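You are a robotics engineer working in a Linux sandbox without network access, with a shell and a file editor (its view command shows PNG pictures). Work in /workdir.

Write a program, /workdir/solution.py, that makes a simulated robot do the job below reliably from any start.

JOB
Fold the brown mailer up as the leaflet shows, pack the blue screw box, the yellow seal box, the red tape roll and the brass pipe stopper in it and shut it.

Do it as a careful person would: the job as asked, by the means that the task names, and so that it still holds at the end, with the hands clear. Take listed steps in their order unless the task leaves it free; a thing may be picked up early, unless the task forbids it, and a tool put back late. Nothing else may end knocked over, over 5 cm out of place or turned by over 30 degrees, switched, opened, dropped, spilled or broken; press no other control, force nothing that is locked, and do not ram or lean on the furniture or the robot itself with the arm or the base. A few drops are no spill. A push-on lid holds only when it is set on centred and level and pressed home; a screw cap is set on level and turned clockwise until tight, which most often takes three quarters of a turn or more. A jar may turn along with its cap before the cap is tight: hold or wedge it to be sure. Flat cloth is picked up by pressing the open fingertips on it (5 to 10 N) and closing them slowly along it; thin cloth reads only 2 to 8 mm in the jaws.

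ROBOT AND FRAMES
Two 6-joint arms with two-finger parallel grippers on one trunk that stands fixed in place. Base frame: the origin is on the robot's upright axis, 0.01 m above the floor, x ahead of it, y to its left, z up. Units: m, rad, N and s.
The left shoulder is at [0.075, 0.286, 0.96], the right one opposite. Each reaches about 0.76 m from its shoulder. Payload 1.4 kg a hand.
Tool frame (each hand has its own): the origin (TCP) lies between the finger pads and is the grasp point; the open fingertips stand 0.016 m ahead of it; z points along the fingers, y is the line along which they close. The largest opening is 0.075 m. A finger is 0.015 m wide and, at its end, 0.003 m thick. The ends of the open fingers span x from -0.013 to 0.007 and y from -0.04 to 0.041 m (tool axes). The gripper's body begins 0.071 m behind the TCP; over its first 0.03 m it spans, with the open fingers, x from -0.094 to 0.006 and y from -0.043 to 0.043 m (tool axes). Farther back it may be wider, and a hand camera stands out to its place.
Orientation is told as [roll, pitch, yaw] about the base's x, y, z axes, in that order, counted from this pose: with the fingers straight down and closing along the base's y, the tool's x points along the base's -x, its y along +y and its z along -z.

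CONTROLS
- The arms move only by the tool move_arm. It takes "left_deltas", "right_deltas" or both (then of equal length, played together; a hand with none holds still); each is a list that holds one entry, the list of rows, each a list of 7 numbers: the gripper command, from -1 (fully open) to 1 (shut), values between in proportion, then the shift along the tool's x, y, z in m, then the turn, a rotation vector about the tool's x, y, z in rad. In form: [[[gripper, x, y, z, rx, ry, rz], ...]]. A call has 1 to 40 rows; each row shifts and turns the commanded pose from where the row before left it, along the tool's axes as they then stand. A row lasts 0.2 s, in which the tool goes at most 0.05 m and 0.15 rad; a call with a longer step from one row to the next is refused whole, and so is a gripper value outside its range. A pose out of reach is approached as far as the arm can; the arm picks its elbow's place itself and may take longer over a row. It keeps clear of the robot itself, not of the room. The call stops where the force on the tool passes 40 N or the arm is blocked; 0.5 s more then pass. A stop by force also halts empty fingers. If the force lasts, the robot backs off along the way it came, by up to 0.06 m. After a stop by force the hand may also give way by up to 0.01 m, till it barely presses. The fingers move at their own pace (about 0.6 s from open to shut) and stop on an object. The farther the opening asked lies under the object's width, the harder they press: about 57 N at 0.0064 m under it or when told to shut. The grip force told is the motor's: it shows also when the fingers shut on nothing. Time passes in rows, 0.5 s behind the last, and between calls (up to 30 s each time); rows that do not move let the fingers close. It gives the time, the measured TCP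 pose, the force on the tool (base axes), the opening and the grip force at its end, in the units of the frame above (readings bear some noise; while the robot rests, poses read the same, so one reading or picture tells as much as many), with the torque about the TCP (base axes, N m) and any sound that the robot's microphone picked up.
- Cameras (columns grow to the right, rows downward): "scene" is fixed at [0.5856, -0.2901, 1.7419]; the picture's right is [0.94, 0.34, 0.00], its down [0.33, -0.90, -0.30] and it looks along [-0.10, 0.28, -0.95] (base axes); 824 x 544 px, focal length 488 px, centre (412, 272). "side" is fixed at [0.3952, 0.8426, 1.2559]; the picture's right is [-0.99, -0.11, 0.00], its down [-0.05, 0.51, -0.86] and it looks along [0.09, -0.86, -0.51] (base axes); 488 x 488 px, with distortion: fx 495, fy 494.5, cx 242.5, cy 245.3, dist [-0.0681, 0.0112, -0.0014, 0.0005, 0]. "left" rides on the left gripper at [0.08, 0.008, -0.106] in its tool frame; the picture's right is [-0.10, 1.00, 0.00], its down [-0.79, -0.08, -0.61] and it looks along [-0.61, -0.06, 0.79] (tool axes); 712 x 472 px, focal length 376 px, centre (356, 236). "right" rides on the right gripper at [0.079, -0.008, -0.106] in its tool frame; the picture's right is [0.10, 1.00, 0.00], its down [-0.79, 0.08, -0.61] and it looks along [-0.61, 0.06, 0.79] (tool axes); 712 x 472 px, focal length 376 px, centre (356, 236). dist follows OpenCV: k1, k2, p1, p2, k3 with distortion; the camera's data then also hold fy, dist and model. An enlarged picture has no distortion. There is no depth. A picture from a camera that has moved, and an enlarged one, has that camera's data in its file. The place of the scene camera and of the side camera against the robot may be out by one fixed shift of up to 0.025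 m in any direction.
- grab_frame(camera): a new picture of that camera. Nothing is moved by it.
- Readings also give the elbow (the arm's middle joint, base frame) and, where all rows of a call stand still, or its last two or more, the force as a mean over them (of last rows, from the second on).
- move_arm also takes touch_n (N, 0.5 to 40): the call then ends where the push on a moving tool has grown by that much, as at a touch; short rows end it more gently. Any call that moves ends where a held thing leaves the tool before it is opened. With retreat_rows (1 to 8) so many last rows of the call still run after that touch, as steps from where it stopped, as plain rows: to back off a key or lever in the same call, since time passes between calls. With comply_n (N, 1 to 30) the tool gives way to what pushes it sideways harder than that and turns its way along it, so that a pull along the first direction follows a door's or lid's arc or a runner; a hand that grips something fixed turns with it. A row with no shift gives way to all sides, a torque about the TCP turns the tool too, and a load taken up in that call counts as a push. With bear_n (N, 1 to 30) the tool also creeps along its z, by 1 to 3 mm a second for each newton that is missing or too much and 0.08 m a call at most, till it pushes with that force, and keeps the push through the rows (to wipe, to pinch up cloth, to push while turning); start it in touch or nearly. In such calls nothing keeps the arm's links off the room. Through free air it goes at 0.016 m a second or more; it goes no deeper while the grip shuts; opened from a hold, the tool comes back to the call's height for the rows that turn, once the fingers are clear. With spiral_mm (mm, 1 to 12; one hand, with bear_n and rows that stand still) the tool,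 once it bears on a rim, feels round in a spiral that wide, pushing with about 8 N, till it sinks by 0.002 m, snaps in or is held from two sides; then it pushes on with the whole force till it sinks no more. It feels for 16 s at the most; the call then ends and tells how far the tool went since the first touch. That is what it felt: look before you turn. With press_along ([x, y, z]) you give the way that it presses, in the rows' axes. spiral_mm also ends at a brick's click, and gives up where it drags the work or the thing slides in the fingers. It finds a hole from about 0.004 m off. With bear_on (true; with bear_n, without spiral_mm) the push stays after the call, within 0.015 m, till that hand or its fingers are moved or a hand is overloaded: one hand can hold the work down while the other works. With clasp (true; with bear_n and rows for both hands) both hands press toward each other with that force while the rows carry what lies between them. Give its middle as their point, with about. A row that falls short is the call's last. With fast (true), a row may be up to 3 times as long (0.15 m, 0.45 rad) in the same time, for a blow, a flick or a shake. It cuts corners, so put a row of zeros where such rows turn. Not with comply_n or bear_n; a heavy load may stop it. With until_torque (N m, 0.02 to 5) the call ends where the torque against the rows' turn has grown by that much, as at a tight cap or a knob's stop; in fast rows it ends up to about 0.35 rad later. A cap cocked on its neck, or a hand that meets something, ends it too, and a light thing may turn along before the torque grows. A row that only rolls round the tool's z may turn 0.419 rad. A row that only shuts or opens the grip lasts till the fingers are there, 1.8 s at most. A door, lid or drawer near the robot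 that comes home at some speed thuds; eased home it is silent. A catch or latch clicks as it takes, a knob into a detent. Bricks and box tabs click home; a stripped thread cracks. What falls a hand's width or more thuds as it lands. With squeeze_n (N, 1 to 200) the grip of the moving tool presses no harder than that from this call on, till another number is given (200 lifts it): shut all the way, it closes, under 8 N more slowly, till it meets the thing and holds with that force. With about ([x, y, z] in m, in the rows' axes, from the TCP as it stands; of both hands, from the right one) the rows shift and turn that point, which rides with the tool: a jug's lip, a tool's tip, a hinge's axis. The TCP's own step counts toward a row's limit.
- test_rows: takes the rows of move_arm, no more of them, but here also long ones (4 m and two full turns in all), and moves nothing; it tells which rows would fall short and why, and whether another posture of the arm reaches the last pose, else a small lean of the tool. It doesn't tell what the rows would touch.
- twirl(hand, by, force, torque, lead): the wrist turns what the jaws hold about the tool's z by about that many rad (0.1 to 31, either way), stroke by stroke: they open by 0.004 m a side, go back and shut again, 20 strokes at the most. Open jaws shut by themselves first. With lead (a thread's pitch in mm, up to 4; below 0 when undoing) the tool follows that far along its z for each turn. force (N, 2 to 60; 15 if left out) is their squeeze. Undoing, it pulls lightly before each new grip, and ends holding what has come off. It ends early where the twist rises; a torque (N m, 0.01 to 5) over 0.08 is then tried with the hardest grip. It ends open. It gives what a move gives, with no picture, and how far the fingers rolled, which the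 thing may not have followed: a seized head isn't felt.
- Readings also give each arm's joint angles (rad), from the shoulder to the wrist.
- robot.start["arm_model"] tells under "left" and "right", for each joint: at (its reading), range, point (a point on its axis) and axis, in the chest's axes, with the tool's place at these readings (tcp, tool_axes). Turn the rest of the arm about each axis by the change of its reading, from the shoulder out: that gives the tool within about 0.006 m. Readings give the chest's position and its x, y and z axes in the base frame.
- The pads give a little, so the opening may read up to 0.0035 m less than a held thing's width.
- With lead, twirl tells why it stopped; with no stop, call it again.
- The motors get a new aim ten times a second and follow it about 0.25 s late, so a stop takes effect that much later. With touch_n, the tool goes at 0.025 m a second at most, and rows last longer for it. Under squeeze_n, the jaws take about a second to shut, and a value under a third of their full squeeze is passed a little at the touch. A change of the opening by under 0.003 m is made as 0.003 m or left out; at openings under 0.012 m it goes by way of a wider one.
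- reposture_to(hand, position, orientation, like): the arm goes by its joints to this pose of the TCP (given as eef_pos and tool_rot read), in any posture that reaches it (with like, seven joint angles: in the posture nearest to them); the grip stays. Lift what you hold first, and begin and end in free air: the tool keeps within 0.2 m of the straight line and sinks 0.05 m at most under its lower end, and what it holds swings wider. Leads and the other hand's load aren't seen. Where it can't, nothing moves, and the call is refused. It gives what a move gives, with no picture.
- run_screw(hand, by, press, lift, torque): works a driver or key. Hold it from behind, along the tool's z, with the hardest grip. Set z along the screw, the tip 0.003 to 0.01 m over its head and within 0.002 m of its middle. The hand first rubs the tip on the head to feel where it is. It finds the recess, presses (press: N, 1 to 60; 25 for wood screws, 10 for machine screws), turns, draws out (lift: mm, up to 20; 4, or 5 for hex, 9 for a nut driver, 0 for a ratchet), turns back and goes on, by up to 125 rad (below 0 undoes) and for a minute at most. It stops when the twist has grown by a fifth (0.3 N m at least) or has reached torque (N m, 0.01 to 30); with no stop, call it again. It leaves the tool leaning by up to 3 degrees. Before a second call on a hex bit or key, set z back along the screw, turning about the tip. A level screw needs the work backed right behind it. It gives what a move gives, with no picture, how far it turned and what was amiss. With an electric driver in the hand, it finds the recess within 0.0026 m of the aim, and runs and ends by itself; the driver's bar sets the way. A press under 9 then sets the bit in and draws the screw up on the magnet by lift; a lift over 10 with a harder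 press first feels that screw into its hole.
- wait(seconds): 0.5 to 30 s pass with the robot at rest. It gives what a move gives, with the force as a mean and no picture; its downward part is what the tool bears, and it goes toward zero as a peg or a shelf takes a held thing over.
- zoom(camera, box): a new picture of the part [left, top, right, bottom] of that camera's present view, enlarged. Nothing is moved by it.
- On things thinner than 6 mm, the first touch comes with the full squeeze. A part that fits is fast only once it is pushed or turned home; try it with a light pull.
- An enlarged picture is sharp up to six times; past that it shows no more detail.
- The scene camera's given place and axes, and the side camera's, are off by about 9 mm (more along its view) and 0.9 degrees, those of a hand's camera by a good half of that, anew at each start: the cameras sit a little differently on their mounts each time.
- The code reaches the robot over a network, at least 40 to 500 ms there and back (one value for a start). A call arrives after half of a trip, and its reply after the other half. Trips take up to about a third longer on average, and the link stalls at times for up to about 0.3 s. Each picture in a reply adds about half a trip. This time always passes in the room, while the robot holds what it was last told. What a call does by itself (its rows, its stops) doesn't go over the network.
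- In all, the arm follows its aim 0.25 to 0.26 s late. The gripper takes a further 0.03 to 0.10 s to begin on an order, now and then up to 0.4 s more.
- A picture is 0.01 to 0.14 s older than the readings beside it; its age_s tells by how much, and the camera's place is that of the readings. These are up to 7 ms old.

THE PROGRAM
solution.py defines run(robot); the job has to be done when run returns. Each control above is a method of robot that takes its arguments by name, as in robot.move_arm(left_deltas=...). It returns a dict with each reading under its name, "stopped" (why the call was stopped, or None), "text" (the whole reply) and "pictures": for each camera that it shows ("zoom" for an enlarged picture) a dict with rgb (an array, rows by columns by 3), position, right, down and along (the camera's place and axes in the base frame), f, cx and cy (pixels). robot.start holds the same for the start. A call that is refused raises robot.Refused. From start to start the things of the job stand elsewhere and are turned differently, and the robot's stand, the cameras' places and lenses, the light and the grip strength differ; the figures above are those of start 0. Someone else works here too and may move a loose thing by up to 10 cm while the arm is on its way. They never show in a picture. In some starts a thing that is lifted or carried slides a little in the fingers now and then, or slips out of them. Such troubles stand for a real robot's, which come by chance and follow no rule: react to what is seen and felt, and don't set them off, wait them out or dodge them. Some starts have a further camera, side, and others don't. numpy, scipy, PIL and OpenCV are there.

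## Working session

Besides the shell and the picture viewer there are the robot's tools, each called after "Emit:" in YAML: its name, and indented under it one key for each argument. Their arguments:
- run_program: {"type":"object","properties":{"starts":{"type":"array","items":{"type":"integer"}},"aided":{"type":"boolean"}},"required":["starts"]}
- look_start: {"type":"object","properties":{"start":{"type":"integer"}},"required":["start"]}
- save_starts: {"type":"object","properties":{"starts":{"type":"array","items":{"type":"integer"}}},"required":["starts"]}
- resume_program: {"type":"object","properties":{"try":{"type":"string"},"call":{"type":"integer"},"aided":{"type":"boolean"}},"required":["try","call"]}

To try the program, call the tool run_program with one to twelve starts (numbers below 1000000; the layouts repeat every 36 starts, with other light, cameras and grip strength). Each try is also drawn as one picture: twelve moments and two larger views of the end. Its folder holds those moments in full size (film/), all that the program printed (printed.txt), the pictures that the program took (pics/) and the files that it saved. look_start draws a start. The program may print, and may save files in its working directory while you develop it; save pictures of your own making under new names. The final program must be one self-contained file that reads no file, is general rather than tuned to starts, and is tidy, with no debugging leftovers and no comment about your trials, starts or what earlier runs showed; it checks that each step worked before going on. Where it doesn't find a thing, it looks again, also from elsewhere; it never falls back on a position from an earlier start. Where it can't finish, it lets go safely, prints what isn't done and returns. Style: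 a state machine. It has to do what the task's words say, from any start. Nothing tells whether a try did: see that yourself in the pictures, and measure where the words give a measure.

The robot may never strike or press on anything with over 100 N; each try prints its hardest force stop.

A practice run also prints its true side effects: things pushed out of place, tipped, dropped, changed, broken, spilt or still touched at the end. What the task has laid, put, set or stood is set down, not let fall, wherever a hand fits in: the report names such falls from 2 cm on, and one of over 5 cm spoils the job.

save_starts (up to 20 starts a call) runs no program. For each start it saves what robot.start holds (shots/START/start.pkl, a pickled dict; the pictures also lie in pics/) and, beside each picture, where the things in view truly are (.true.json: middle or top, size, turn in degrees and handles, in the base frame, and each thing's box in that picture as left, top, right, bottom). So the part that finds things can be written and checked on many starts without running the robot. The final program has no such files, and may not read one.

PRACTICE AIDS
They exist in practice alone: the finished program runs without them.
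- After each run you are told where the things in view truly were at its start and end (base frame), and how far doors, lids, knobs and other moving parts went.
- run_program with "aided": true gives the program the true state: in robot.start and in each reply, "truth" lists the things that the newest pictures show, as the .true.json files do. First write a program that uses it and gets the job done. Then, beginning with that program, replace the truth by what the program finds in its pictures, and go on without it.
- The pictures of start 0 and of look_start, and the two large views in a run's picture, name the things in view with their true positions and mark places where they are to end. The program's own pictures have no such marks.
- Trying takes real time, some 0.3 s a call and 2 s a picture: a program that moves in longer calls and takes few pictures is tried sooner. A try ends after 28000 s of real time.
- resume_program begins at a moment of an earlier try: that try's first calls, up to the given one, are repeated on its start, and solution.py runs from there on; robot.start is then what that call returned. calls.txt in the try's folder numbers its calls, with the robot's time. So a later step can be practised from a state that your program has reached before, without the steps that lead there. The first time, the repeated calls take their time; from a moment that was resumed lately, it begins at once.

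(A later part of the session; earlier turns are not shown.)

```bash
cd /workdir && cat src/40_vision.py src/50_cell.py
```

```text
# ---------------------------------------------------------------- pictures

BROWN = .34     # log(red / blue) of the card beyond that of grey things


def camera_pose(picture):
    return axes(np.array(picture['position']) * 1000, picture['right'], picture['along'])


class View:
    """A picture with its camera and its colour features."""

    def __init__(self, picture, pose):
        self.pose, self.rgb = pose, np.asarray(picture['rgb'])
        self.focal = np.array([picture['f'], picture.get('fy') or picture['f']])
        self.centre = np.array([picture['cx'], picture['cy']])
        self.size = np.array(self.rgb.shape[1::-1])
        if picture.get('dist') is not None:
            lens = np.r_[np.c_[np.diag(self.focal), self.centre - .5], [Z]]
            self.rgb = cv2.undistort(self.rgb, lens, np.array(picture['dist'], float))
        red, green, blue = np.moveaxis(cv2.GaussianBlur(self.rgb.astype(np.float32), (0, 0), .7) + 3, -1, 0)
        self.light = np.log((red + green + blue) / 3)
        warm, fresh = np.log(red / blue), np.log(green / np.sqrt(red * blue))
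        sound = (green > 60) & (red < 250)
        counts = ndimage.gaussian_filter1d(np.histogram(warm[sound], 100, (-.2, .8))[0] * 1., 2) + 1
        grey = -.195 + .01 * np.argmax(np.sqrt(counts[:50]) + np.sqrt(counts[34:84]))
        self.warm, self.fresh = warm - np.float32(grey), fresh - np.median(fresh[sound])
        likely = (abs(self.fresh) < .1) & (self.warm < 2 * BROWN)
        self.card = np.clip(self.warm / BROWN, 0, 1) * likely
        self.brown = red - np.float32(np.exp(grey)) * blue
        self.seen = np.ones(red.shape, np.float32)

    def project(self, points, pose=None):
        local = apply(inv(self.pose if pose is None else pose), points)
        depth = local[..., 2]
        return self.centre + self.focal * local[..., :2] / np.maximum(depth, 1)[..., None], depth

    def rays(self, pixels):
        flat = (np.asarray(pixels, float) - self.centre) / self.focal
        return np.concatenate([flat, np.ones(flat.shape[:-1] + (1,))], -1) @ self.pose[:3, :3].T

    def on_plane(self, pixels, height):
        rays = self.rays(pixels)
        return self.pose[:3, 3] + rays * ((height - self.pose[2, 3]) / np.minimum(rays[..., 2:], -1e-3))

    @staticmethod
    def sample(image, pixels):
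        pixels = np.clip(pixels - .5, -9, 9999).astype(np.float32)
        return cv2.remap(image, pixels.reshape(len(pixels), -1, 2), None, cv2.INTER_LINEAR).reshape(pixels.shape[:-1])

    def hide_balls(self, centres, radii):
        for pixel, depth, radius in zip(*self.project(centres), radii):
            if depth > radius + 20:
                cv2.circle(self.seen, pixel.astype(int).tolist(), int(self.focal[0] * (radius + 14) / depth), 0, -1)

    def hide_hand(self, tool, width):
        blade = [(7, -1, 17), (-6, -1, 17), (7, 4, 17), (-6, 4, 17),
                 (7, -1, -66), (-80, -1, -66), (7, 26, -66), (-80, 26, -66)]
        body = list(product((9, -99), (-max(44, width / 2 + 26), max(44, width / 2 + 26)), (-63, -110)))
        for corners in [(np.array(blade) + [0, width / 2, 0]) * [1, k, 1] for k in (1, -1)] + [body]:
            hull = cv2.convexHull(self.project(apply(tool, corners))[0].astype(np.int32))
            cv2.fillPoly(self.seen, [hull], 0)
            cv2.polylines(self.seen, [hull], True, 0, 9)


def find_apex(view, near):
    """The pixel of the fingertip that points up the picture near this one."""
    left, top = int(near[0]) - 36, int(near[1]) - 36
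    patch = cv2.GaussianBlur(view.rgb[top:top + 84, left:left + 72, 0].astype(np.float32), (0, 0), .6)
    patch = cv2.resize(patch, None, fx=4, fy=4, interpolation=cv2.INTER_CUBIC)
    dark, bright = np.percentile(patch[-40:], 10), np.median(patch[:120])
    limit = dark + .4 * (bright - dark)
    for _ in range(3):
        labels, _ = ndimage.label(cv2.morphologyEx((patch < limit).astype(np.uint8), cv2.MORPH_OPEN,
                                                   cv2.getStructuringElement(cv2.MORPH_ELLIPSE, (13, 13))))
        counts = np.bincount(labels[-1], minlength=2)[1:]
        rows, columns = np.nonzero(labels == counts.argmax() + 1)
        if not counts.any() or rows.min() < 8:
            return None
        end = rows.min()
        crown = columns[rows < end + 14]
        middle = int(crown.mean())
        dark = np.median(patch[rows, columns][rows < end + 50])
        bright = np.median(patch[max(0, end - 24):end - 6, max(0, middle - 24):middle + 24])
        limit = (dark + bright) / 2
    if bright < 1.5 * dark or np.ptp(crown) > 44:
        return None
    return np.array([left + (crown.mean() + .5) / 4, top + np.sort(rows)[12] / 4])


def find_camera_place(view, mount):
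    """Where on the tool the hand's camera sits, by the tips of the open fingers."""
    tips = np.array([(6, -OPEN / 2 - 1.5, 15.5), (6, OPEN / 2 + 1.5, 15.5)])
    pixels = [find_apex(view, near) for near in view.project(tips, mount)[0]]
    if any(pixel is None for pixel in pixels):
        return None
    rays = view.rays(pixels) @ view.pose[:3, :3] @ mount[:3, :3].T
    lengths = np.linalg.lstsq(np.c_[-rays[0], rays[1]], tips[1] - tips[0], rcond=None)[0]
    return (tips - rays * lengths[:, None]).mean(0)


class Rims:
    """The rims of the mailer that a view should show: outlines, and cut edges in front of card."""

    def __init__(self, view, place, angles, only=None):
        frames, eye = place @ panel_frames(angles), view.pose[:3, 3]
        index = np.flatnonzero(np.isin(EDGE_PANEL, only)) if only else np.arange(len(EDGE_PANEL))
        own = frames[EDGE_PANEL[index]]
        middle, face = carried(own, EDGE_POINT[index]), own[:, :3, 2]
        out = carried(own, EDGE_OUT[index]) - own[:, :3, 3]
        raised = middle[:, 2] > place[2, 3] + 6
        bare = EDGE_CUT[index] & raised & (dot(out, unit(eye - middle)) > .3)
        lift = np.sign(dot(face, eye - middle)) * CARD / 2 * ~bare
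        points = middle + face * lift[:, None]
        pixel, depth = view.project(points)
        normal = unit((view.project(points + cross(face, out))[0] - pixel)[:, ::-1] * [-1, 1])
        normal *= np.sign(dot(normal, view.project(points + out)[0] - pixel))[:, None]
        shown = (depth > 30) & (view.sample(view.seen, pixel) > .9) & (first_hit(frames, eye, points) > 1 - 5 / depth)
        beside = normal * np.clip(2 * view.focal[0] / np.maximum(depth, 1), 2, 5)[:, None]
        outer, inner = (np.isfinite(first_hit(frames, eye, eye + view.rays(pixel + k * beside))) for k in (1, -2))
        outline = inner & ~outer
        keep = shown & (outline | bare)
        self.panel, self.flat = EDGE_PANEL[index][keep], (EDGE_POINT[index] + lift[:, None] * Z)[keep]
        self.pixel, self.normal, self.outline, self.depth = pixel[keep], normal[keep], outline[keep], depth[keep]

    def search(self, view, reach):
        """For each rim point how many pixels outward the picture shows it, and how clearly."""
        blur = max(1., reach / 10)
        steps = np.arange(-reach - 3 * blur - 4, reach + 3 * blur + 4.1, .5)
        line = self.pixel[:, None] + self.normal[:, None] * steps[:, None]
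        beside = 1.5 * self.normal[:, None, ::-1] * [-1, 1]

        def profile(image, sigma, order=0):
            values = sum(view.sample(image, line + k * beside) for k in (-1, 0, 1)) / 3
            return ndimage.gaussian_filter1d(values, 2 * sigma, 1, order) * (5 * sigma) ** order
        step = np.clip(-profile(view.card, blur + 1, 1), 0, 1)
        sharp = -profile(view.brown, blur, 1) / np.maximum(profile(view.brown, blur).max(1, keepdims=True), 8)
        groove = profile(view.light, max(blur, 2), 2) * profile(view.card, 5) * .8
        score = np.where(self.outline[:, None], np.minimum(3 * step, 1) * sharp, groove)
        score *= (profile(view.seen, blur + 1) > .97) * (abs(steps) <= reach)
        rows, best = np.arange(len(score)), (score * (1 - .4 * (steps / reach) ** 2)).argmax(1)
        before, peak, after = (score[rows, best + k] for k in (-1, 0, 1))
        fine = np.clip(.25 * (before - after) / np.minimum(before - 2 * peak + after, -1e-6), -.5, .5)
        return steps[best] + fine, peak * (before > 0) * (after > 0)


def find_mailer(view, place, angles, reach, turns):
    """The mailer's rough place on the table, up to reach away and turned by one of the turns."""
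    cell, half = 3, 120
    span = np.arange(-half - reach // cell, half + reach // cell + 1) * cell
    ground = apply(place, np.stack([*np.meshgrid(span, span), np.zeros((len(span),) * 2)], -1))
    pixels, depth = view.project(ground)
    shown = (np.clip(4 * view.sample(view.card, pixels) - 2, -1, 1) * view.sample(view.seen, pixels) * (depth > 30))
    inner = ground[reach // cell:, reach // cell:][:2 * half + 1, :2 * half + 1]
    shape = np.isfinite(first_hit(place @ panel_frames(angles), view.pose[:3, 3], inner.reshape(-1, 3)))
    shape = shape.reshape(inner.shape[:2]).astype(np.float32)
    found = []
    for angle in turns:
        turned = cv2.warpAffine(shape, cv2.getRotationMatrix2D((half, half), -float(angle), 1), shape.shape)
        scores = cv2.matchTemplate(shown.astype(np.float32), turned, cv2.TM_CCORR)
        away = span[half:len(span) - half]
        scores -= .5 * np.hypot(*np.meshgrid(away, away)) + abs(angle)
        row, column = np.unravel_index(scores.argmax(), scores.shape)
        found.append((scores.max(), away[column], away[row], 0, angle))
    return place @ level(*max(found)[1:])


def find_angle(view, place, angles, name, choices):
    """Of the choices, the fold angle at which the picture shows most of that panel's rims."""
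    scores = []
    for angle in choices:
        rims = Rims(view, place, {**angles, name: angle}, [NAMES.index(name)])
        scores.append((np.minimum(rims.search(view, 5)[1], .6) - .15).sum() if len(rims.panel) else 0)
    return choices[np.argmax(scores)], max(scores)


@dataclass
class Fit:
    place: np.ndarray
    angles: dict
    matched: np.ndarray     # rim points of each panel that the picture shows where they should be
    share: float            # of all rim points that it should show


def fit_mailer(view, place, angles, doubt, free=(), reaches=(14, 8, 4, 3, 3)):
    """Moves the mailer's place, within about doubt, and the free angles onto the picture's edges."""
    def state(v):
        return place @ from_vector(v), {**angles, **{n: angles.get(n, 0) + d for n, d in zip(loose, v[6:])}}
    loose = {**{name: 1 for name, angle in angles.items() if abs(angle) > 5}, **dict.fromkeys(free, 10)}
    spread = np.r_[doubt, list(loose.values())]
    v = np.zeros(len(spread))
    for reach in reaches:
        rims = Rims(view, *state(v))
        if len(rims.panel) < 10:
            return Fit(place, angles, np.zeros(len(NAMES)), 0)
        offset, clarity = rims.search(view, reach)
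        target = rims.pixel + rims.normal * offset[:, None]
        weight = (clarity > .25) * np.where(rims.outline, 1, .5)

        def misses(v):
            moved, folds = state(v)
            points = carried((moved @ panel_frames(folds))[rims.panel], rims.flat)
            return np.r_[dot(view.project(points)[0] - target, rims.normal) * weight, 2 * v / spread]

        def loss(squares):
            out = np.array([np.log1p(squares), 1 / (1 + squares), 0 * squares])
            out[0, -len(v):], out[1, -len(v):] = squares[-len(v):], 1
            return out
        v = least_squares(misses, v, loss=loss, f_scale=reach / 5, max_nfev=8).x
    good = (weight > 0) & (abs(misses(v)[:-len(v)]) < 1.5)
    return Fit(*state(v), np.bincount(rims.panel[good], minlength=len(NAMES)), good.mean())
# ---------------------------------------------------------------- moving and looking

def other(side):
    return SIDES[side == 'left']


class Cell:
    """The robot at the table, and what it knows about the mailer."""

    def __init__(self, robot):
        self.robot = robot
        self.arms = {side: Arm(side, robot.start) for side in SIDES}
        self.place = level(380, 0, 750, 0)      # the middle of the arms' reach: where the search begins
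        self.height = self.place[2, 3]
        self.angles = {}
        self.scene_error = np.eye(4)
        self.shots = []
        self.heard = ''

    def call(self, name, **arguments):
        reply = getattr(self.robot, name)(**arguments)
        for side, arm in self.arms.items():
            if side + '_eef_pos' in reply:
                arm.note(reply)
        return reply

    def send(self, orders, pace, spin, **options):
        """Plays lists of (pose, opening), one for each hand, with at most pace and spin to a row."""
        marks = {side: [(self.arms[side].order, None)] for side in orders}
        for k in range(max(map(len, orders.values()))):
            goals = {side: path[min(k, len(path) - 1)] for side, path in orders.items()}
            ways = [to_vector(inv(marks[side][-1][0]) @ goals[side][0]) for side in orders]
            count = int(max(max(norm(way[:3]) / pace, norm(way[3:]) / spin) for way in ways) - 1e-6) + 1
            for side, (pose, opening) in goals.items():
                marks[side] += [(between(marks[side][-1][0], pose, (i + 1) / count), opening) for i in range(count)]
        rows = {side + '_deltas': [[[float(np.clip(1 - 2 * opening / OPEN, -1, 1)),
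                                     *(to_vector(inv(last) @ pose) * np.repeat([.001, DEG], 3)).tolist()]
                                    for (last, _), (pose, opening) in zip(path, path[1:41])]]
                for side, path in marks.items()}
        reply = self.call('move_arm', **rows, **options)
        self.heard += str(reply.get('heard', ''))
        trouble = reply['stopped'] or 'out of reach' in reply['text'] and 'a pose was out of reach'
        eased = re.search(r'row (\d+).*left the tool', trouble or '')     # card that gives way feels like a loss
        done = int(eased[1]) if eased else 40
        rest = {side: path[done + 1:] or path[-1:] for side, path in marks.items()}
        for side, arm in self.arms.items():
            if side in marks:
                arm.order, arm.opening = marks[side][:done + 1][-1]
            if reply['stopped'] or trouble and side in marks:
                rest.setdefault(side, [(arm.order, arm.opening)])
                arm.order = arm.read
        if trouble and not eased:
            raise Setback(trouble)
        if eased or max(map(len, marks.values())) > done + 1:
            self.send(rest, pace, spin)

    def move(self, paths, pace=12, spin=6, squeeze=200):
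        """Takes each hand named in paths through its steps."""
        orders = {}
        for side, steps in paths.items():
            arm = self.arms[side]
            q = arm.aim(steps)[1]
            if arm.leeway(q).min() < .005 or self.room(side, q, steps[0].width, None) < 0:
                raise Setback(f'the {side} arm cannot make this move')
            orders[side] = [(pose, step.width) for pose, step in zip(arm.tool(q), steps)]
        self.send(orders, pace, spin, squeeze_n=squeeze)

    def sweep(self, side, steps=None):
        """Centres and radii of balls that cover an arm along these steps, or as it stands."""
        arm = self.arms[side]
        q = np.concatenate(arm.aim(steps)) if steps else arm.joints(np.array([arm.read, arm.order]))
        centres, radii = arm.balls(q, max(step.width for step in steps) if steps else arm.width)
        return centres.reshape(-1, 3), np.tile(radii, len(q))

    def room(self, side, q, width, beside):
        """The least distance of the arm, at these joint angles, from the trunk and from the balls beside it."""
        centres, radii = self.arms[side].balls(q, width)
        nearest = np.min([box_distance(centres, *box) for box in TRUNK], 0)
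        if beside:
            apart = cdist(centres.reshape(-1, 3), beside[0]) - beside[1]
            nearest = np.minimum(nearest, apart.min(1).reshape(nearest.shape) - 4)
        return (nearest - radii).min()

    def clearance(self, side, q, width, first=0, angles=None):
        """The least distance of the arm's balls, from the first on, from the table and the mailer."""
        centres, radii = self.arms[side].balls(q, width)
        frames = self.place @ panel_frames({**self.angles, **(angles or {})})
        nearest = np.minimum(card_distance(frames, centres), centres[..., 2] - self.place[2, 3])
        return (nearest - radii)[..., first:].min()

    def ease(self, side, steps, beside=None):
        """How comfortably a hand can make these steps, its fingers touching the work; below 0 it cannot."""
        arm, width = self.arms[side], max(step.width for step in steps)
        leeway = arm.leeway(arm.joints(np.array([step.pose for step in steps]))).min()
        if leeway < 0:
            return leeway - 1
        true, ordered = arm.aim(steps)
        both = np.r_[true, ordered]
        return min(arm.leeway(both).min(), self.room(side, both, width, beside) / 150,
                   *(self.clearance(side, q, step.width, BLADES, step.angles) / 50 for q, step in zip(true, steps)))

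    def travel(self, side, step):
        """Takes a hand through free air to a step."""
        arm = self.arms[side]
        start, end = arm.joints(arm.order), arm.aim([step])[1][0]
        width = max(arm.width, step.width)

        def free(q):
            return min(self.room(side, q, width, self.sweep(other(side))), arm.leeway(q).min() * 500,
                       self.clearance(side, q + arm.offset, width))

        def raised(q, height):
            pose = arm.tool(q)
            inward = unit((arm.shoulder - pose[:3, 3]) * [1, 1, 0]) * height * .3
            return np.clip(arm.joints(shift(*inward + height * Z) @ pose), arm.low + .05, arm.high - .05)
        need, chance = min(15, free(start) - 2, free(end) - 2), np.random.default_rng(0)
        routes = [[]] + [[raised(start, a), raised(end, b)]
                         for a, b in sorted(product((0, 50, 110, 180), repeat=2), key=sum)]
        routes += [[raised(start, 50), raised((start + end) / 2, 120) + chance.normal(0, .4, 6), raised(end, 50)]
                   for _ in range(60)]
        for route in routes:
            marks = [start, *route, end]
            path = np.concatenate([np.linspace(a, b, int(abs(b - a).max() / .09) + 2)[1:]
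                                   for a, b in zip(marks, marks[1:])])
            if free(path) >= need:
                self.send({side: [(pose, step.width) for pose in arm.tool(path)]}, 48, 8.4, squeeze_n=200)
                if norm(to_vector(inv(arm.order) @ arm.read) / np.repeat([8, 3], 3)) > 1:
                    arm.order = arm.read
                return
        raise Setback(f'the {side} arm finds no free way')

    def park(self, side):
        arm = self.arms[side]
        pose = level(150, 580 * arm.sign, 1000, 69 * arm.sign) @ turn(1, np.pi)
        if norm(arm.pose(False)[:3, 3] - pose[:3, 3]) > 40:
            self.travel(side, Step(pose, OPEN))

    def view(self, camera, box=None):
        """A new picture, with the parts that the robot hides marked."""
        reply = (self.call('grab_frame', camera=camera) if box is None else
                 self.call('zoom', camera=camera, box=[int(edge) for edge in box]))
        picture = reply['pictures'][camera if box is None else 'zoom']
        if camera in SIDES:
            arm = self.arms[camera]
            view = View(picture, arm.pose(False) @ arm.mount)
            view.hide_hand(arm.pose(False), arm.width)
        else:
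            view = View(picture, self.scene_error @ camera_pose(picture))
            corners = view.project(np.array(list(product(*zip(*TRUNK[0])))))[0]
            cv2.fillPoly(view.seen, [cv2.convexHull(corners[1::2].astype(np.int32))], 0)
        for side, arm in self.arms.items():
            if side != camera:
                view.hide_balls(*arm.balls(arm.joints(arm.pose(False)), arm.width))
        return view

    def overhead(self, point, radius):
        """An enlarged picture from the scene camera of what lies within radius of a point."""
        picture = self.robot.start['pictures']['scene']
        size = np.array(picture['rgb'].shape[1::-1])
        x, y, depth = apply(inv(self.scene_error @ camera_pose(picture)), point)
        half = size / size[1] * min(radius * picture['f'] / depth, size[1] / 2 - 1)
        middle = np.clip([picture['cx'], picture['cy']] + picture['f'] * np.array([x, y]) / depth, half, size - half)
        return self.view('scene', [*middle - half, *middle + half])

    def match(self, view, free=None, doubt=(10, 10, 1, .15, .15, 4)):
        """The best fit of the mailer to a view; free names panels and the angles that they may have."""
        flat, fits = level(*self.place[:2, 3], self.height, heading(self.place)), []
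        for reach, turns in ((0, [0]), (45, range(-12, 13, 2)), (150, range(-40, 41, 2))):
            place, angles = find_mailer(view, flat, self.angles, reach, turns) if reach else flat, dict(self.angles)
            if free:
                place = fit_mailer(view, place, angles, doubt, (), (14, 8, 4)).place
                for name, choices in free.items():
                    angles[name] = find_angle(view, place, angles, name, choices)[0]
            fits.append(fit_mailer(view, place, angles, doubt, list(free or ()), (14, 8, 4, 3, 3)[bool(free):]))
            if fits[-1].share > .75:
                break
        return max(fits, key=lambda fit: fit.share * fit.matched.sum() ** .5)

    def look(self, camera, free=None):
        """Brings the mailer's place, and the free angles, up to date; tells whether it was recognised."""
        view = self.view(camera) if camera in SIDES else self.overhead(apply(self.place, (0, 50, 0)), 260)
        fit = self.match(view, free)
        if fit.share < .55 or fit.matched.sum() < 40:
            return None
        self.place, self.angles = fit.place, fit.angles
        return fit

    def gauge(self, side, pose):
        """Takes one picture of the flat blank for the calibration of the arms."""
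        arm = self.arms[side]
        self.travel(side, Step(pose, OPEN))
        view = self.view(side)
        flat = level(*self.place[:3, 3], heading(self.place))
        fits = [fit_mailer(view, find_mailer(view, shift(z=rise) @ flat, {}, 75, range(-12, 13, 2)), {},
                           (20, 20, 20, 4, 4, 4), (), (30, 20, 14, 8, 4, 3, 3))
                for rise in ((0,) if any(shot[0] == side for shot in self.shots) else (-25, 0, 25))]
        fit = max(fits, key=lambda fit: fit.share)
        if fit.share > .7 and fit.matched.sum() > 80:
            self.shots.append((side, arm.joints(arm.read), inv(fit.place) @ view.pose,
                               find_camera_place(view, arm.drawn_mount)))
            self.calibrate()

    def calibrate(self):
        """Fits the joints' offsets, the cameras' mounts and the blank's place to the pictures taken."""
        for side, arm in self.arms.items():
            places = [shot[3] for shot in self.shots if shot[0] == side and shot[3] is not None]
            if places:
                arm.drawn_mount[:3, 3] = np.median(places, 0)
        rough, tips = level(*self.place[:3, 3], heading(self.place)), shift(6, 0, 15.5)

        def misses(v):
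            self.place, out = rough @ level(*v[30:]), [v[:30] / np.tile(np.repeat([3, .3, .4], [6, 6, 3]), 2)]
            for arm, part in zip(self.arms.values(), v[:30].reshape(2, 15)):
                arm.offset, arm.flex = part[:6] * DEG, FLEX * (1 + part[6:12])
                arm.mount = tips @ from_vector([0, 0, 0, *part[12:]]) @ inv(tips) @ arm.drawn_mount
                shots = [shot for shot in self.shots if shot[0] == arm.side]
                if shots:
                    q = np.array([shot[1] for shot in shots])
                    seen = self.place @ np.array([shot[2] for shot in shots]) @ inv(arm.mount)
                    out += [to_vector(d) / np.repeat([1, .3], 3) for d in inv(arm.tool(q + arm.sag(q))) @ seen]
            return np.concatenate(out)
        misses(least_squares(misses, np.zeros(34), loss='soft_l1', f_scale=2, max_nfev=12).x)
```

```bash
cd /workdir && sed -n 1,300p src/60_hands.py
```

```text
# ---------------------------------------------------------------- what the hands do

FACE = CARD / 2 + .1    # of the card above its middle
HOVER = 60
GAUGING = [(-40, 0, 130, 0, -10, 0), (0, 0, 70, 60, -10, 0), (0, 0, 60, -60, -10, 0), (0, 0, 70, 0, -35, 0),
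           (-30, 0, 70, 0, -10, 35), (-30, 0, 70, 0, -10, -35), (-100, 60, 60, 0, 0, 0), (-100, -60, 60, 0, 0, 0)]


@dataclass
class Jaws:
    """A hand that works across a crease: it closes in the x-z plane of a frame on the mailer."""
    cell: Cell
    side: str
    local: np.ndarray
    flip: int       # the camera is on this side along the crease
    pitch: float    # the fingers point this far along the crease
    trim: np.ndarray = field(default_factory=lambda: np.zeros(3))
    ease: float = 0

    @property
    def frame(self):
        return self.cell.place @ self.local @ shift(*self.trim)

    @property
    def arm(self):
        return self.cell.arms[self.side]

    def __call__(self, tilt, width, finger, x, z, force=(0, 0), grip=None, y=0):
        """The step with the tip of the inner (-1) or outer (1) finger, or their middle (0), at x and z.

        With no tilt the fingers point along -z; a positive tilt turns them toward x.
        """
        down = np.array([sin(tilt), 0, -cos(tilt)])
        pose = axes(np.array([x, y, z]) - 5 * abs(sin(self.pitch)) * down,
                    self.flip * (Y * cos(self.pitch) - down * sin(self.pitch)),
                    down * cos(self.pitch) + Y * sin(self.pitch))
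        at = self.arm.tip + Y * self.flip * finger * width / 2
        return Step(self.frame @ pose @ shift(*-at), width if grip is None else grip,
                    self.frame[:3, :3] @ [force[0], 0, force[1]], at)

    def on_flap(self, angle, radius, push=0, grip=0, y=0):
        """The step with the fingers on both faces of the flap, this far from its crease."""
        return self(angle - 90, CARD, 0, radius * cos(angle), radius * sin(angle), (0, -push), grip, y)

    def palming(self, tilt, width, point, push):
        """The step with the edge of the palm pressing down on a point."""
        step = self(tilt, width, 0, 0, 0, (0, -push))
        return replace(step.moved(shift(*apply(self.frame, point) - apply(step.pose, PALM))), at=PALM)

    def palm(self):
        return apply(inv(self.frame) @ self.arm.pose(), PALM)

    def move(self, steps, **options):
        self.cell.move({self.side: steps}, **options)

    def tip(self, finger=0):
        return apply(inv(self.frame) @ self.arm.pose(), self.arm.tip + Y * self.flip * finger * self.arm.width / 2)

    def tilt(self):
        x, _, z = (inv(self.frame) @ self.arm.pose())[:3, 1] * self.flip
        return np.arctan2(z, x) / DEG

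    def force(self):
        return -self.arm.force @ self.frame[:3, :3]

    def land(self, tilt, width, finger, x, z=FACE):
        """Sets the fingertips down on the work and corrects its height by what they find."""
        self.move([self(tilt, width, finger, x, z + 6)])
        for _ in range(3):
            goal = self(tilt, width, finger, x, z - 1, (0, -7))
            self.move([self(tilt, width, finger, x, z), goal], pace=4)
            above = self.tip()[2] - apply(inv(self.frame) @ goal.pose, self.arm.tip)[2]
            self.trim[2] += np.clip(above - 1, -6, 6)
            if self.force()[2] < -5:
                return
        raise Setback('the fingertips find nothing to stand on')


class Hands(Cell):
    """The ways in which one hand, or both, work the card."""

    def options(self, frames, steps, sides=SIDES, pitches=range(-40, 41, 10), flips=(1, -1), beside=None):
        """The hands and their bearings, beginning with those that make the steps most comfortably."""
        rated = []
        for side, local, flip, pitch in product(sides, frames, flips, pitches):
            jaws = Jaws(self, side, local, flip, pitch)
            jaws.ease = self.ease(side, steps(jaws), beside)
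            rated.append(jaws)
        return sorted(rated, key=lambda jaws: abs(jaws.pitch - np.mean(pitches)) / 600
                      - min(jaws.ease, .2) - jaws.ease / 100)

    def choose(self, frames, steps, **choices):
        """The best hand for steps that it makes alone; the other one goes out of its way."""
        jaws = self.options(frames, steps, **choices)[0]
        if jaws.ease < 0:
            raise Setback('no hand reaches the work')
        self.park(other(jaws.side))
        return jaws

    def choose_pair(self, frames, steps, spots, push=22, **choices):
        """The best hand for the steps; the other one presses the blank to the table at one of the spots."""
        def pressing(jaws):
            return [jaws(0, 60, 0, 0, 85), jaws(0, 60, 0, 0, FACE, (0, -push)).folding(work[-1].angles)]
        pairs, workers = [(-1, None, None)], self.options(frames, steps, **choices)
        for rank, jaws in enumerate(workers):
            if jaws.ease < 0 or sum(better.side == jaws.side for better in workers[:rank]) > 3:
                continue
            work = steps(jaws)
            holder = self.options([level(*spot, 0, yaw) for spot, yaw in product(spots, range(0, 180, 45))], pressing,
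                                  [other(jaws.side)], range(-40, 41, 20), beside=self.sweep(jaws.side, work))[0]
            pairs.append((min(jaws.ease, holder.ease), jaws, holder))
            if pairs[-1][0] > .1:
                break
        ease, jaws, holder = max(pairs, key=lambda pair: pair[0])
        if ease < 0:
            raise Setback('the hands do not reach the work together')
        self.park(jaws.side)
        self.travel(holder.side, pressing(holder)[0])
        holder.land(0, 60, 0, 0)
        holder.move(pressing(holder)[1:])
        return jaws, holder

    def withdraw(self, side):
        """Eases a hand that presses on something, and lifts it off."""
        arm = self.arms[side]
        pose = arm.pose()
        inward = unit((arm.shoulder - pose[:3, 3]) * [1, 1, 0])
        ways = [[Step(shift(*way * far) @ pose, arm.width) for far in (2, 40, 80)]
                for way in (Z, -pose[:3, 2], Z + .4 * inward, Z + .4 * X)]
        self.move({side: max(ways, key=lambda steps: min(.05, self.ease(side, steps[1:], self.sweep(other(side)))))},
                  pace=20)

    def release(self, side, width):
        """Eases a hand that holds something, opens it and lifts it off."""
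        arm = self.arms[side]
        self.move({side: [Step(arm.pose(), opening) for opening in [arm.opening] * 3 + [width] * 2]})
        self.withdraw(side)

    def along(self, step, name, angles):
        """The step moved along with a panel as the folds go on to these angles."""
        angles = {**step.angles, **angles}
        before, after = (self.place @ panel_frames({**self.angles, **folds})[NAMES.index(name)]
                         for folds in (step.angles, angles))
        return step.moved(after @ inv(before)).folding(angles)

    def survey(self):
        """Finds the flat blank, and calibrates the arms and all cameras on it."""
        def from_above():
            for side in SIDES:
                self.park(side)
            self.place = find_mailer(self.view('scene'), self.place, {}, 300, range(-180, 180, 5))
            fit = self.match(self.overhead(apply(self.place, (0, 60, 0)), 280), doubt=(30, 30, 30, 1, 1, 10))
            if fit.share < .6:
                raise Setback('the blank is not to be seen')
            return fit.place
        self.shots = []
        seen = from_above()
        self.place = level(*seen[:3, 3], heading(seen))
        for side, arm in self.arms.items():
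            for x, y, z, yaw, pitch, roll in GAUGING:
                outward = heading(axes(X, self.place[:3, 3] - arm.shoulder, Z))
                pose = (level(*self.place[:3, 3], outward) @ turn(1, pitch * DEG, (x, y, z))
                        @ turn(0, roll * DEG) @ turn(2, yaw * DEG) @ turn(1, np.pi))
                if self.ease(side, [Step(pose, OPEN)]) > .1:
                    self.gauge(side, pose)
            self.park(side)
        place, self.height = self.place, self.place[2, 3]
        moved = norm(to_vector(inv(seen) @ from_above())[[0, 1, 5]])
        self.p('survey', [sum(shot[0] == side for shot in self.shots) for side in SIDES], fm(moved), fm(to_vector(place)), *[fm(np.std([to_vector(inv(a.tool(s[1]+a.sag(s[1])))@place@s[2]@inv(a.mount)) for s in self.shots if s[0]==a.side],0)[:3],1)+' |' for a in self.arms.values()])
        if moved > 4 or any(sum(shot[0] == side for shot in self.shots) < 4 for side in SIDES):
            raise Setback('the blank was moved, or the hands saw too little of it')
        self.place, self.scene_error = place, place @ inv(seen) @ self.scene_error

    def feel_tips(self, side):
        """Learns by touching the base how far the fingertips stand out."""
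        jaws = self.choose([level(0, 0, 0, yaw) for yaw in (0, 90)], lambda jaws: [jaws(0, 30, 0, 0, z) for z in (0, 60)],
                           sides=[side], pitches=range(-30, 31, 15))
        self.travel(side, jaws(0, 30, 0, 0, 40))
        jaws.land(0, 30, 0, 0)
        jaws.arm.tip, jaws.trim = jaws.arm.tip + jaws.trim, np.zeros(3)
        jaws.move([jaws(0, 30, 0, 0, z) for z in (5, HOVER)], pace=20)

    def slide(self, goal):
        """Drags the blank over the table with a fingertip of each hand, as far toward the goal as they reach."""
        def dragging(jaws):
            first = jaws(0, 10, 0, 0, FACE)
            track = [apply(between(self.place, goal, part) @ jaws.local, (0, 0, 0)) for part in np.linspace(0, 1, 5)]
            return [first.back(70, 10)] + [
                replace(first.moved(shift(*point - track[0])), force=5 * unit(point - last) - 14 * Z)
                for last, point in zip(track[:1] + track, track)]
        frames = panel_frames(self.angles)
        spots = [spot for spot in np.array([(130, 0), (-130, 0), (60, 0), (-60, 0), (50, -90), (-50, -90),
                                            (40, 90), (-40, 90), (60, 175), (-60, 175)])
                 if frames[panel_at(spot)][2, 2] > .999]
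        for share in (1, .6, .6, .6):
            goal = between(self.place, goal, share)
            able = [[jaws for spot in spots
                     for jaws in self.options([level(*spot, 0, 90 - heading(self.place) - 30 * SIGN[side])], dragging,
                                              [side], (-20, 0, 20), [1])[:1] if jaws.ease > .05] for side in SIDES]
            pairs = [(min(norm(left.local[:2, 3] - right.local[:2, 3]) / 1000, left.ease,
                          self.ease('right', dragging(right), self.sweep('left', dragging(left)))), left, right)
                     for left, right in product(*able)]
            ease, *hands = max(pairs, key=lambda pair: pair[0], default=[0])
            if ease > .1:
                break
        else:
            raise Setback('the hands cannot drag the blank')
        self.p('slide', share, ease, *[(jaws.local[:2, 3], jaws.pitch) for jaws in hands])
        self.park('right')
        for jaws in hands:
            self.travel(jaws.side, dragging(jaws)[0])
            jaws.land(0, 10, 0, 0)
        self.move({jaws.side: dragging(jaws)[1:] for jaws in hands}, pace=10)
        self.place = goal
        for side in SIDES:
            self.withdraw(side)
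        self.look('left')

    def tow(self, goal):
        """Draws the mailer over the table to the goal by its standing front wall."""
        def steps(jaws):
            over, beside, held = (jaws.on_flap(self.angles['front wall'], radius, 0, grip)
                                  for radius, grip in ((95, 50), (40, 44), (40, 0)))
            ways = [between(self.place, goal, part) @ inv(self.place) for part in np.linspace(0, 1, 6)]
            return [over, beside, *(held.moved(way) for way in ways), beside.moved(ways[-1]), over.moved(ways[-1])]
        jaws = self.choose(grips('front wall'), steps, pitches=range(-20, 21, 10))
        path = steps(jaws)
        self.travel(jaws.side, path[0])
        jaws.move(path[1:2])
        jaws.move(path[2:3] * 3)
        self.expect_card(jaws)
        jaws.move(path[3:-2] + path[-3:-2] * 2 + path[-2:-1] * 2 + path[-1:])
        self.place = goal

    def lift(self, name):
        """Stands on the parent with one finger, catches the flap's edge with the other and tips it up."""
        length, top = span(name), 48
        press, squeeze = (20, 10) if 'ear' in name else (23, 14) if 'inner' in name else (25, 18)
        width = min(OPEN, length + 16)
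        inner, flat = (length - width) * .58, -CARD / width / DEG
        jaws = self.choose(grips(name), lambda jaws: [jaws(0, OPEN, -1, inner, HOVER)] + [
            jaws(tilt, length, -1, 0, FACE, (0, -press)) for tilt in (0, top)], pitches=range(-30, 31, 10))
        self.travel(jaws.side, jaws(0, OPEN, -1, inner, HOVER))
        self.look(jaws.side)
        tilt = flat - .8
        jaws.land(tilt, width, -1, inner)
        for _ in range(3):
            jaws.move([jaws(tilt, width, -1, inner, FACE, (0, -press))], pace=8)
            jaws.trim[2] -= np.clip((jaws.force()[2] + press) / 3.5, -3, 3)
            if abs(jaws.tilt() - flat) < .8:
                break
            tilt -= np.clip(jaws.tilt() - flat, -1, 1)
        jaws.move([jaws(tilt + more, length - inner, -1, inner, FACE, (0, -press), length + 2)
                   for more in (0, 0, .3, .6)], squeeze=squeeze)
        width = jaws.arm.width
        jaws.move([jaws(top * part, width + (length - 3 - width) * part, -1, inner + (width - length) * part,
                        FACE + part, (-.2 * squeeze * sin(top * part), -press), 0)
                   for part in np.r_[-.02, np.linspace(.02, 1, 12)]], squeeze=squeeze)
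        width, inner, rest = jaws.arm.width, jaws.tip(-1)[0] - 1, rest_after(top) - 2
        if width > length - 12:
            back = [jaws(top + (rest - top) * part, width + (length + 3 - width) * part, -1, inner, FACE + 1,
                         (0, -press + (press - 3) * part)) for part in np.linspace(0, 1, 5)]
            back += [jaws(rest, length + 6, -1, inner - 1, 4), jaws(rest / 2, OPEN, -1, inner - 7, 10)]
        else:
            back = [jaws(jaws.tilt(), width, -1, inner, 20)]
        jaws.move(back + [jaws(0, OPEN, -1, -10, HOVER + 10)])
        self.look(jaws.side, {name: range(0, 50, 4)})

    def pinching(self, jaws, name, tilt, depth=20, spare=7):
        """The steps that straddle a raised flap, and those that close on it, which turns it to 90 + tilt."""
        length, start = span(name), self.angles[name]
        depth = min(depth, (length * sin(start) - 1 - spare * abs(sin(tilt))) / cos(tilt))

        def closing(angle, push, more=None, deep=depth):
            width = min(OPEN, depth * np.tan((90 + tilt - angle) * DEG) + CARD)
            return jaws(tilt, width, 1, length * cos(angle) + deep * sin(tilt) + FACE,
                        length * sin(angle) - deep * cos(tilt), (0, -push),
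                        min(OPEN, width + more) if more else 0).folding({name: angle})
        return ([closing(start, 0, 2 * spare + 10, -20), closing(start, 0, 2 * spare)],
                [closing(start, 0)] * 3 + [closing(start + (90 + tilt - start) * part ** 1.5, 3)
                                           for part in np.linspace(.2, 1, 8)])

    def pinch(self, jaws, name, tilt):
        """Takes a raised flap by its faces; gives the grip's distance from the crease."""
        straddle, close = self.pinching(jaws, name, tilt)
        self.travel(jaws.side, straddle[0])
        jaws.move(straddle[1:])
        jaws.move(close, squeeze=25)
        jaws.move(close[-1:] * 2)
        self.expect_card(jaws)
        return jaws.tip()[2] / cos(tilt) - 5 * abs(sin(jaws.pitch))

    @staticmethod
    def expect_card(jaws):
        if not 1 < jaws.arm.width < 6:
            raise Setback('the card is not between the fingers')

    def bend(self, name, top):
        """Pinches a raised flap whose parent lies on the table, turns it over and presses it down to top."""
        length, rest = span(name), rest_after(top)
```

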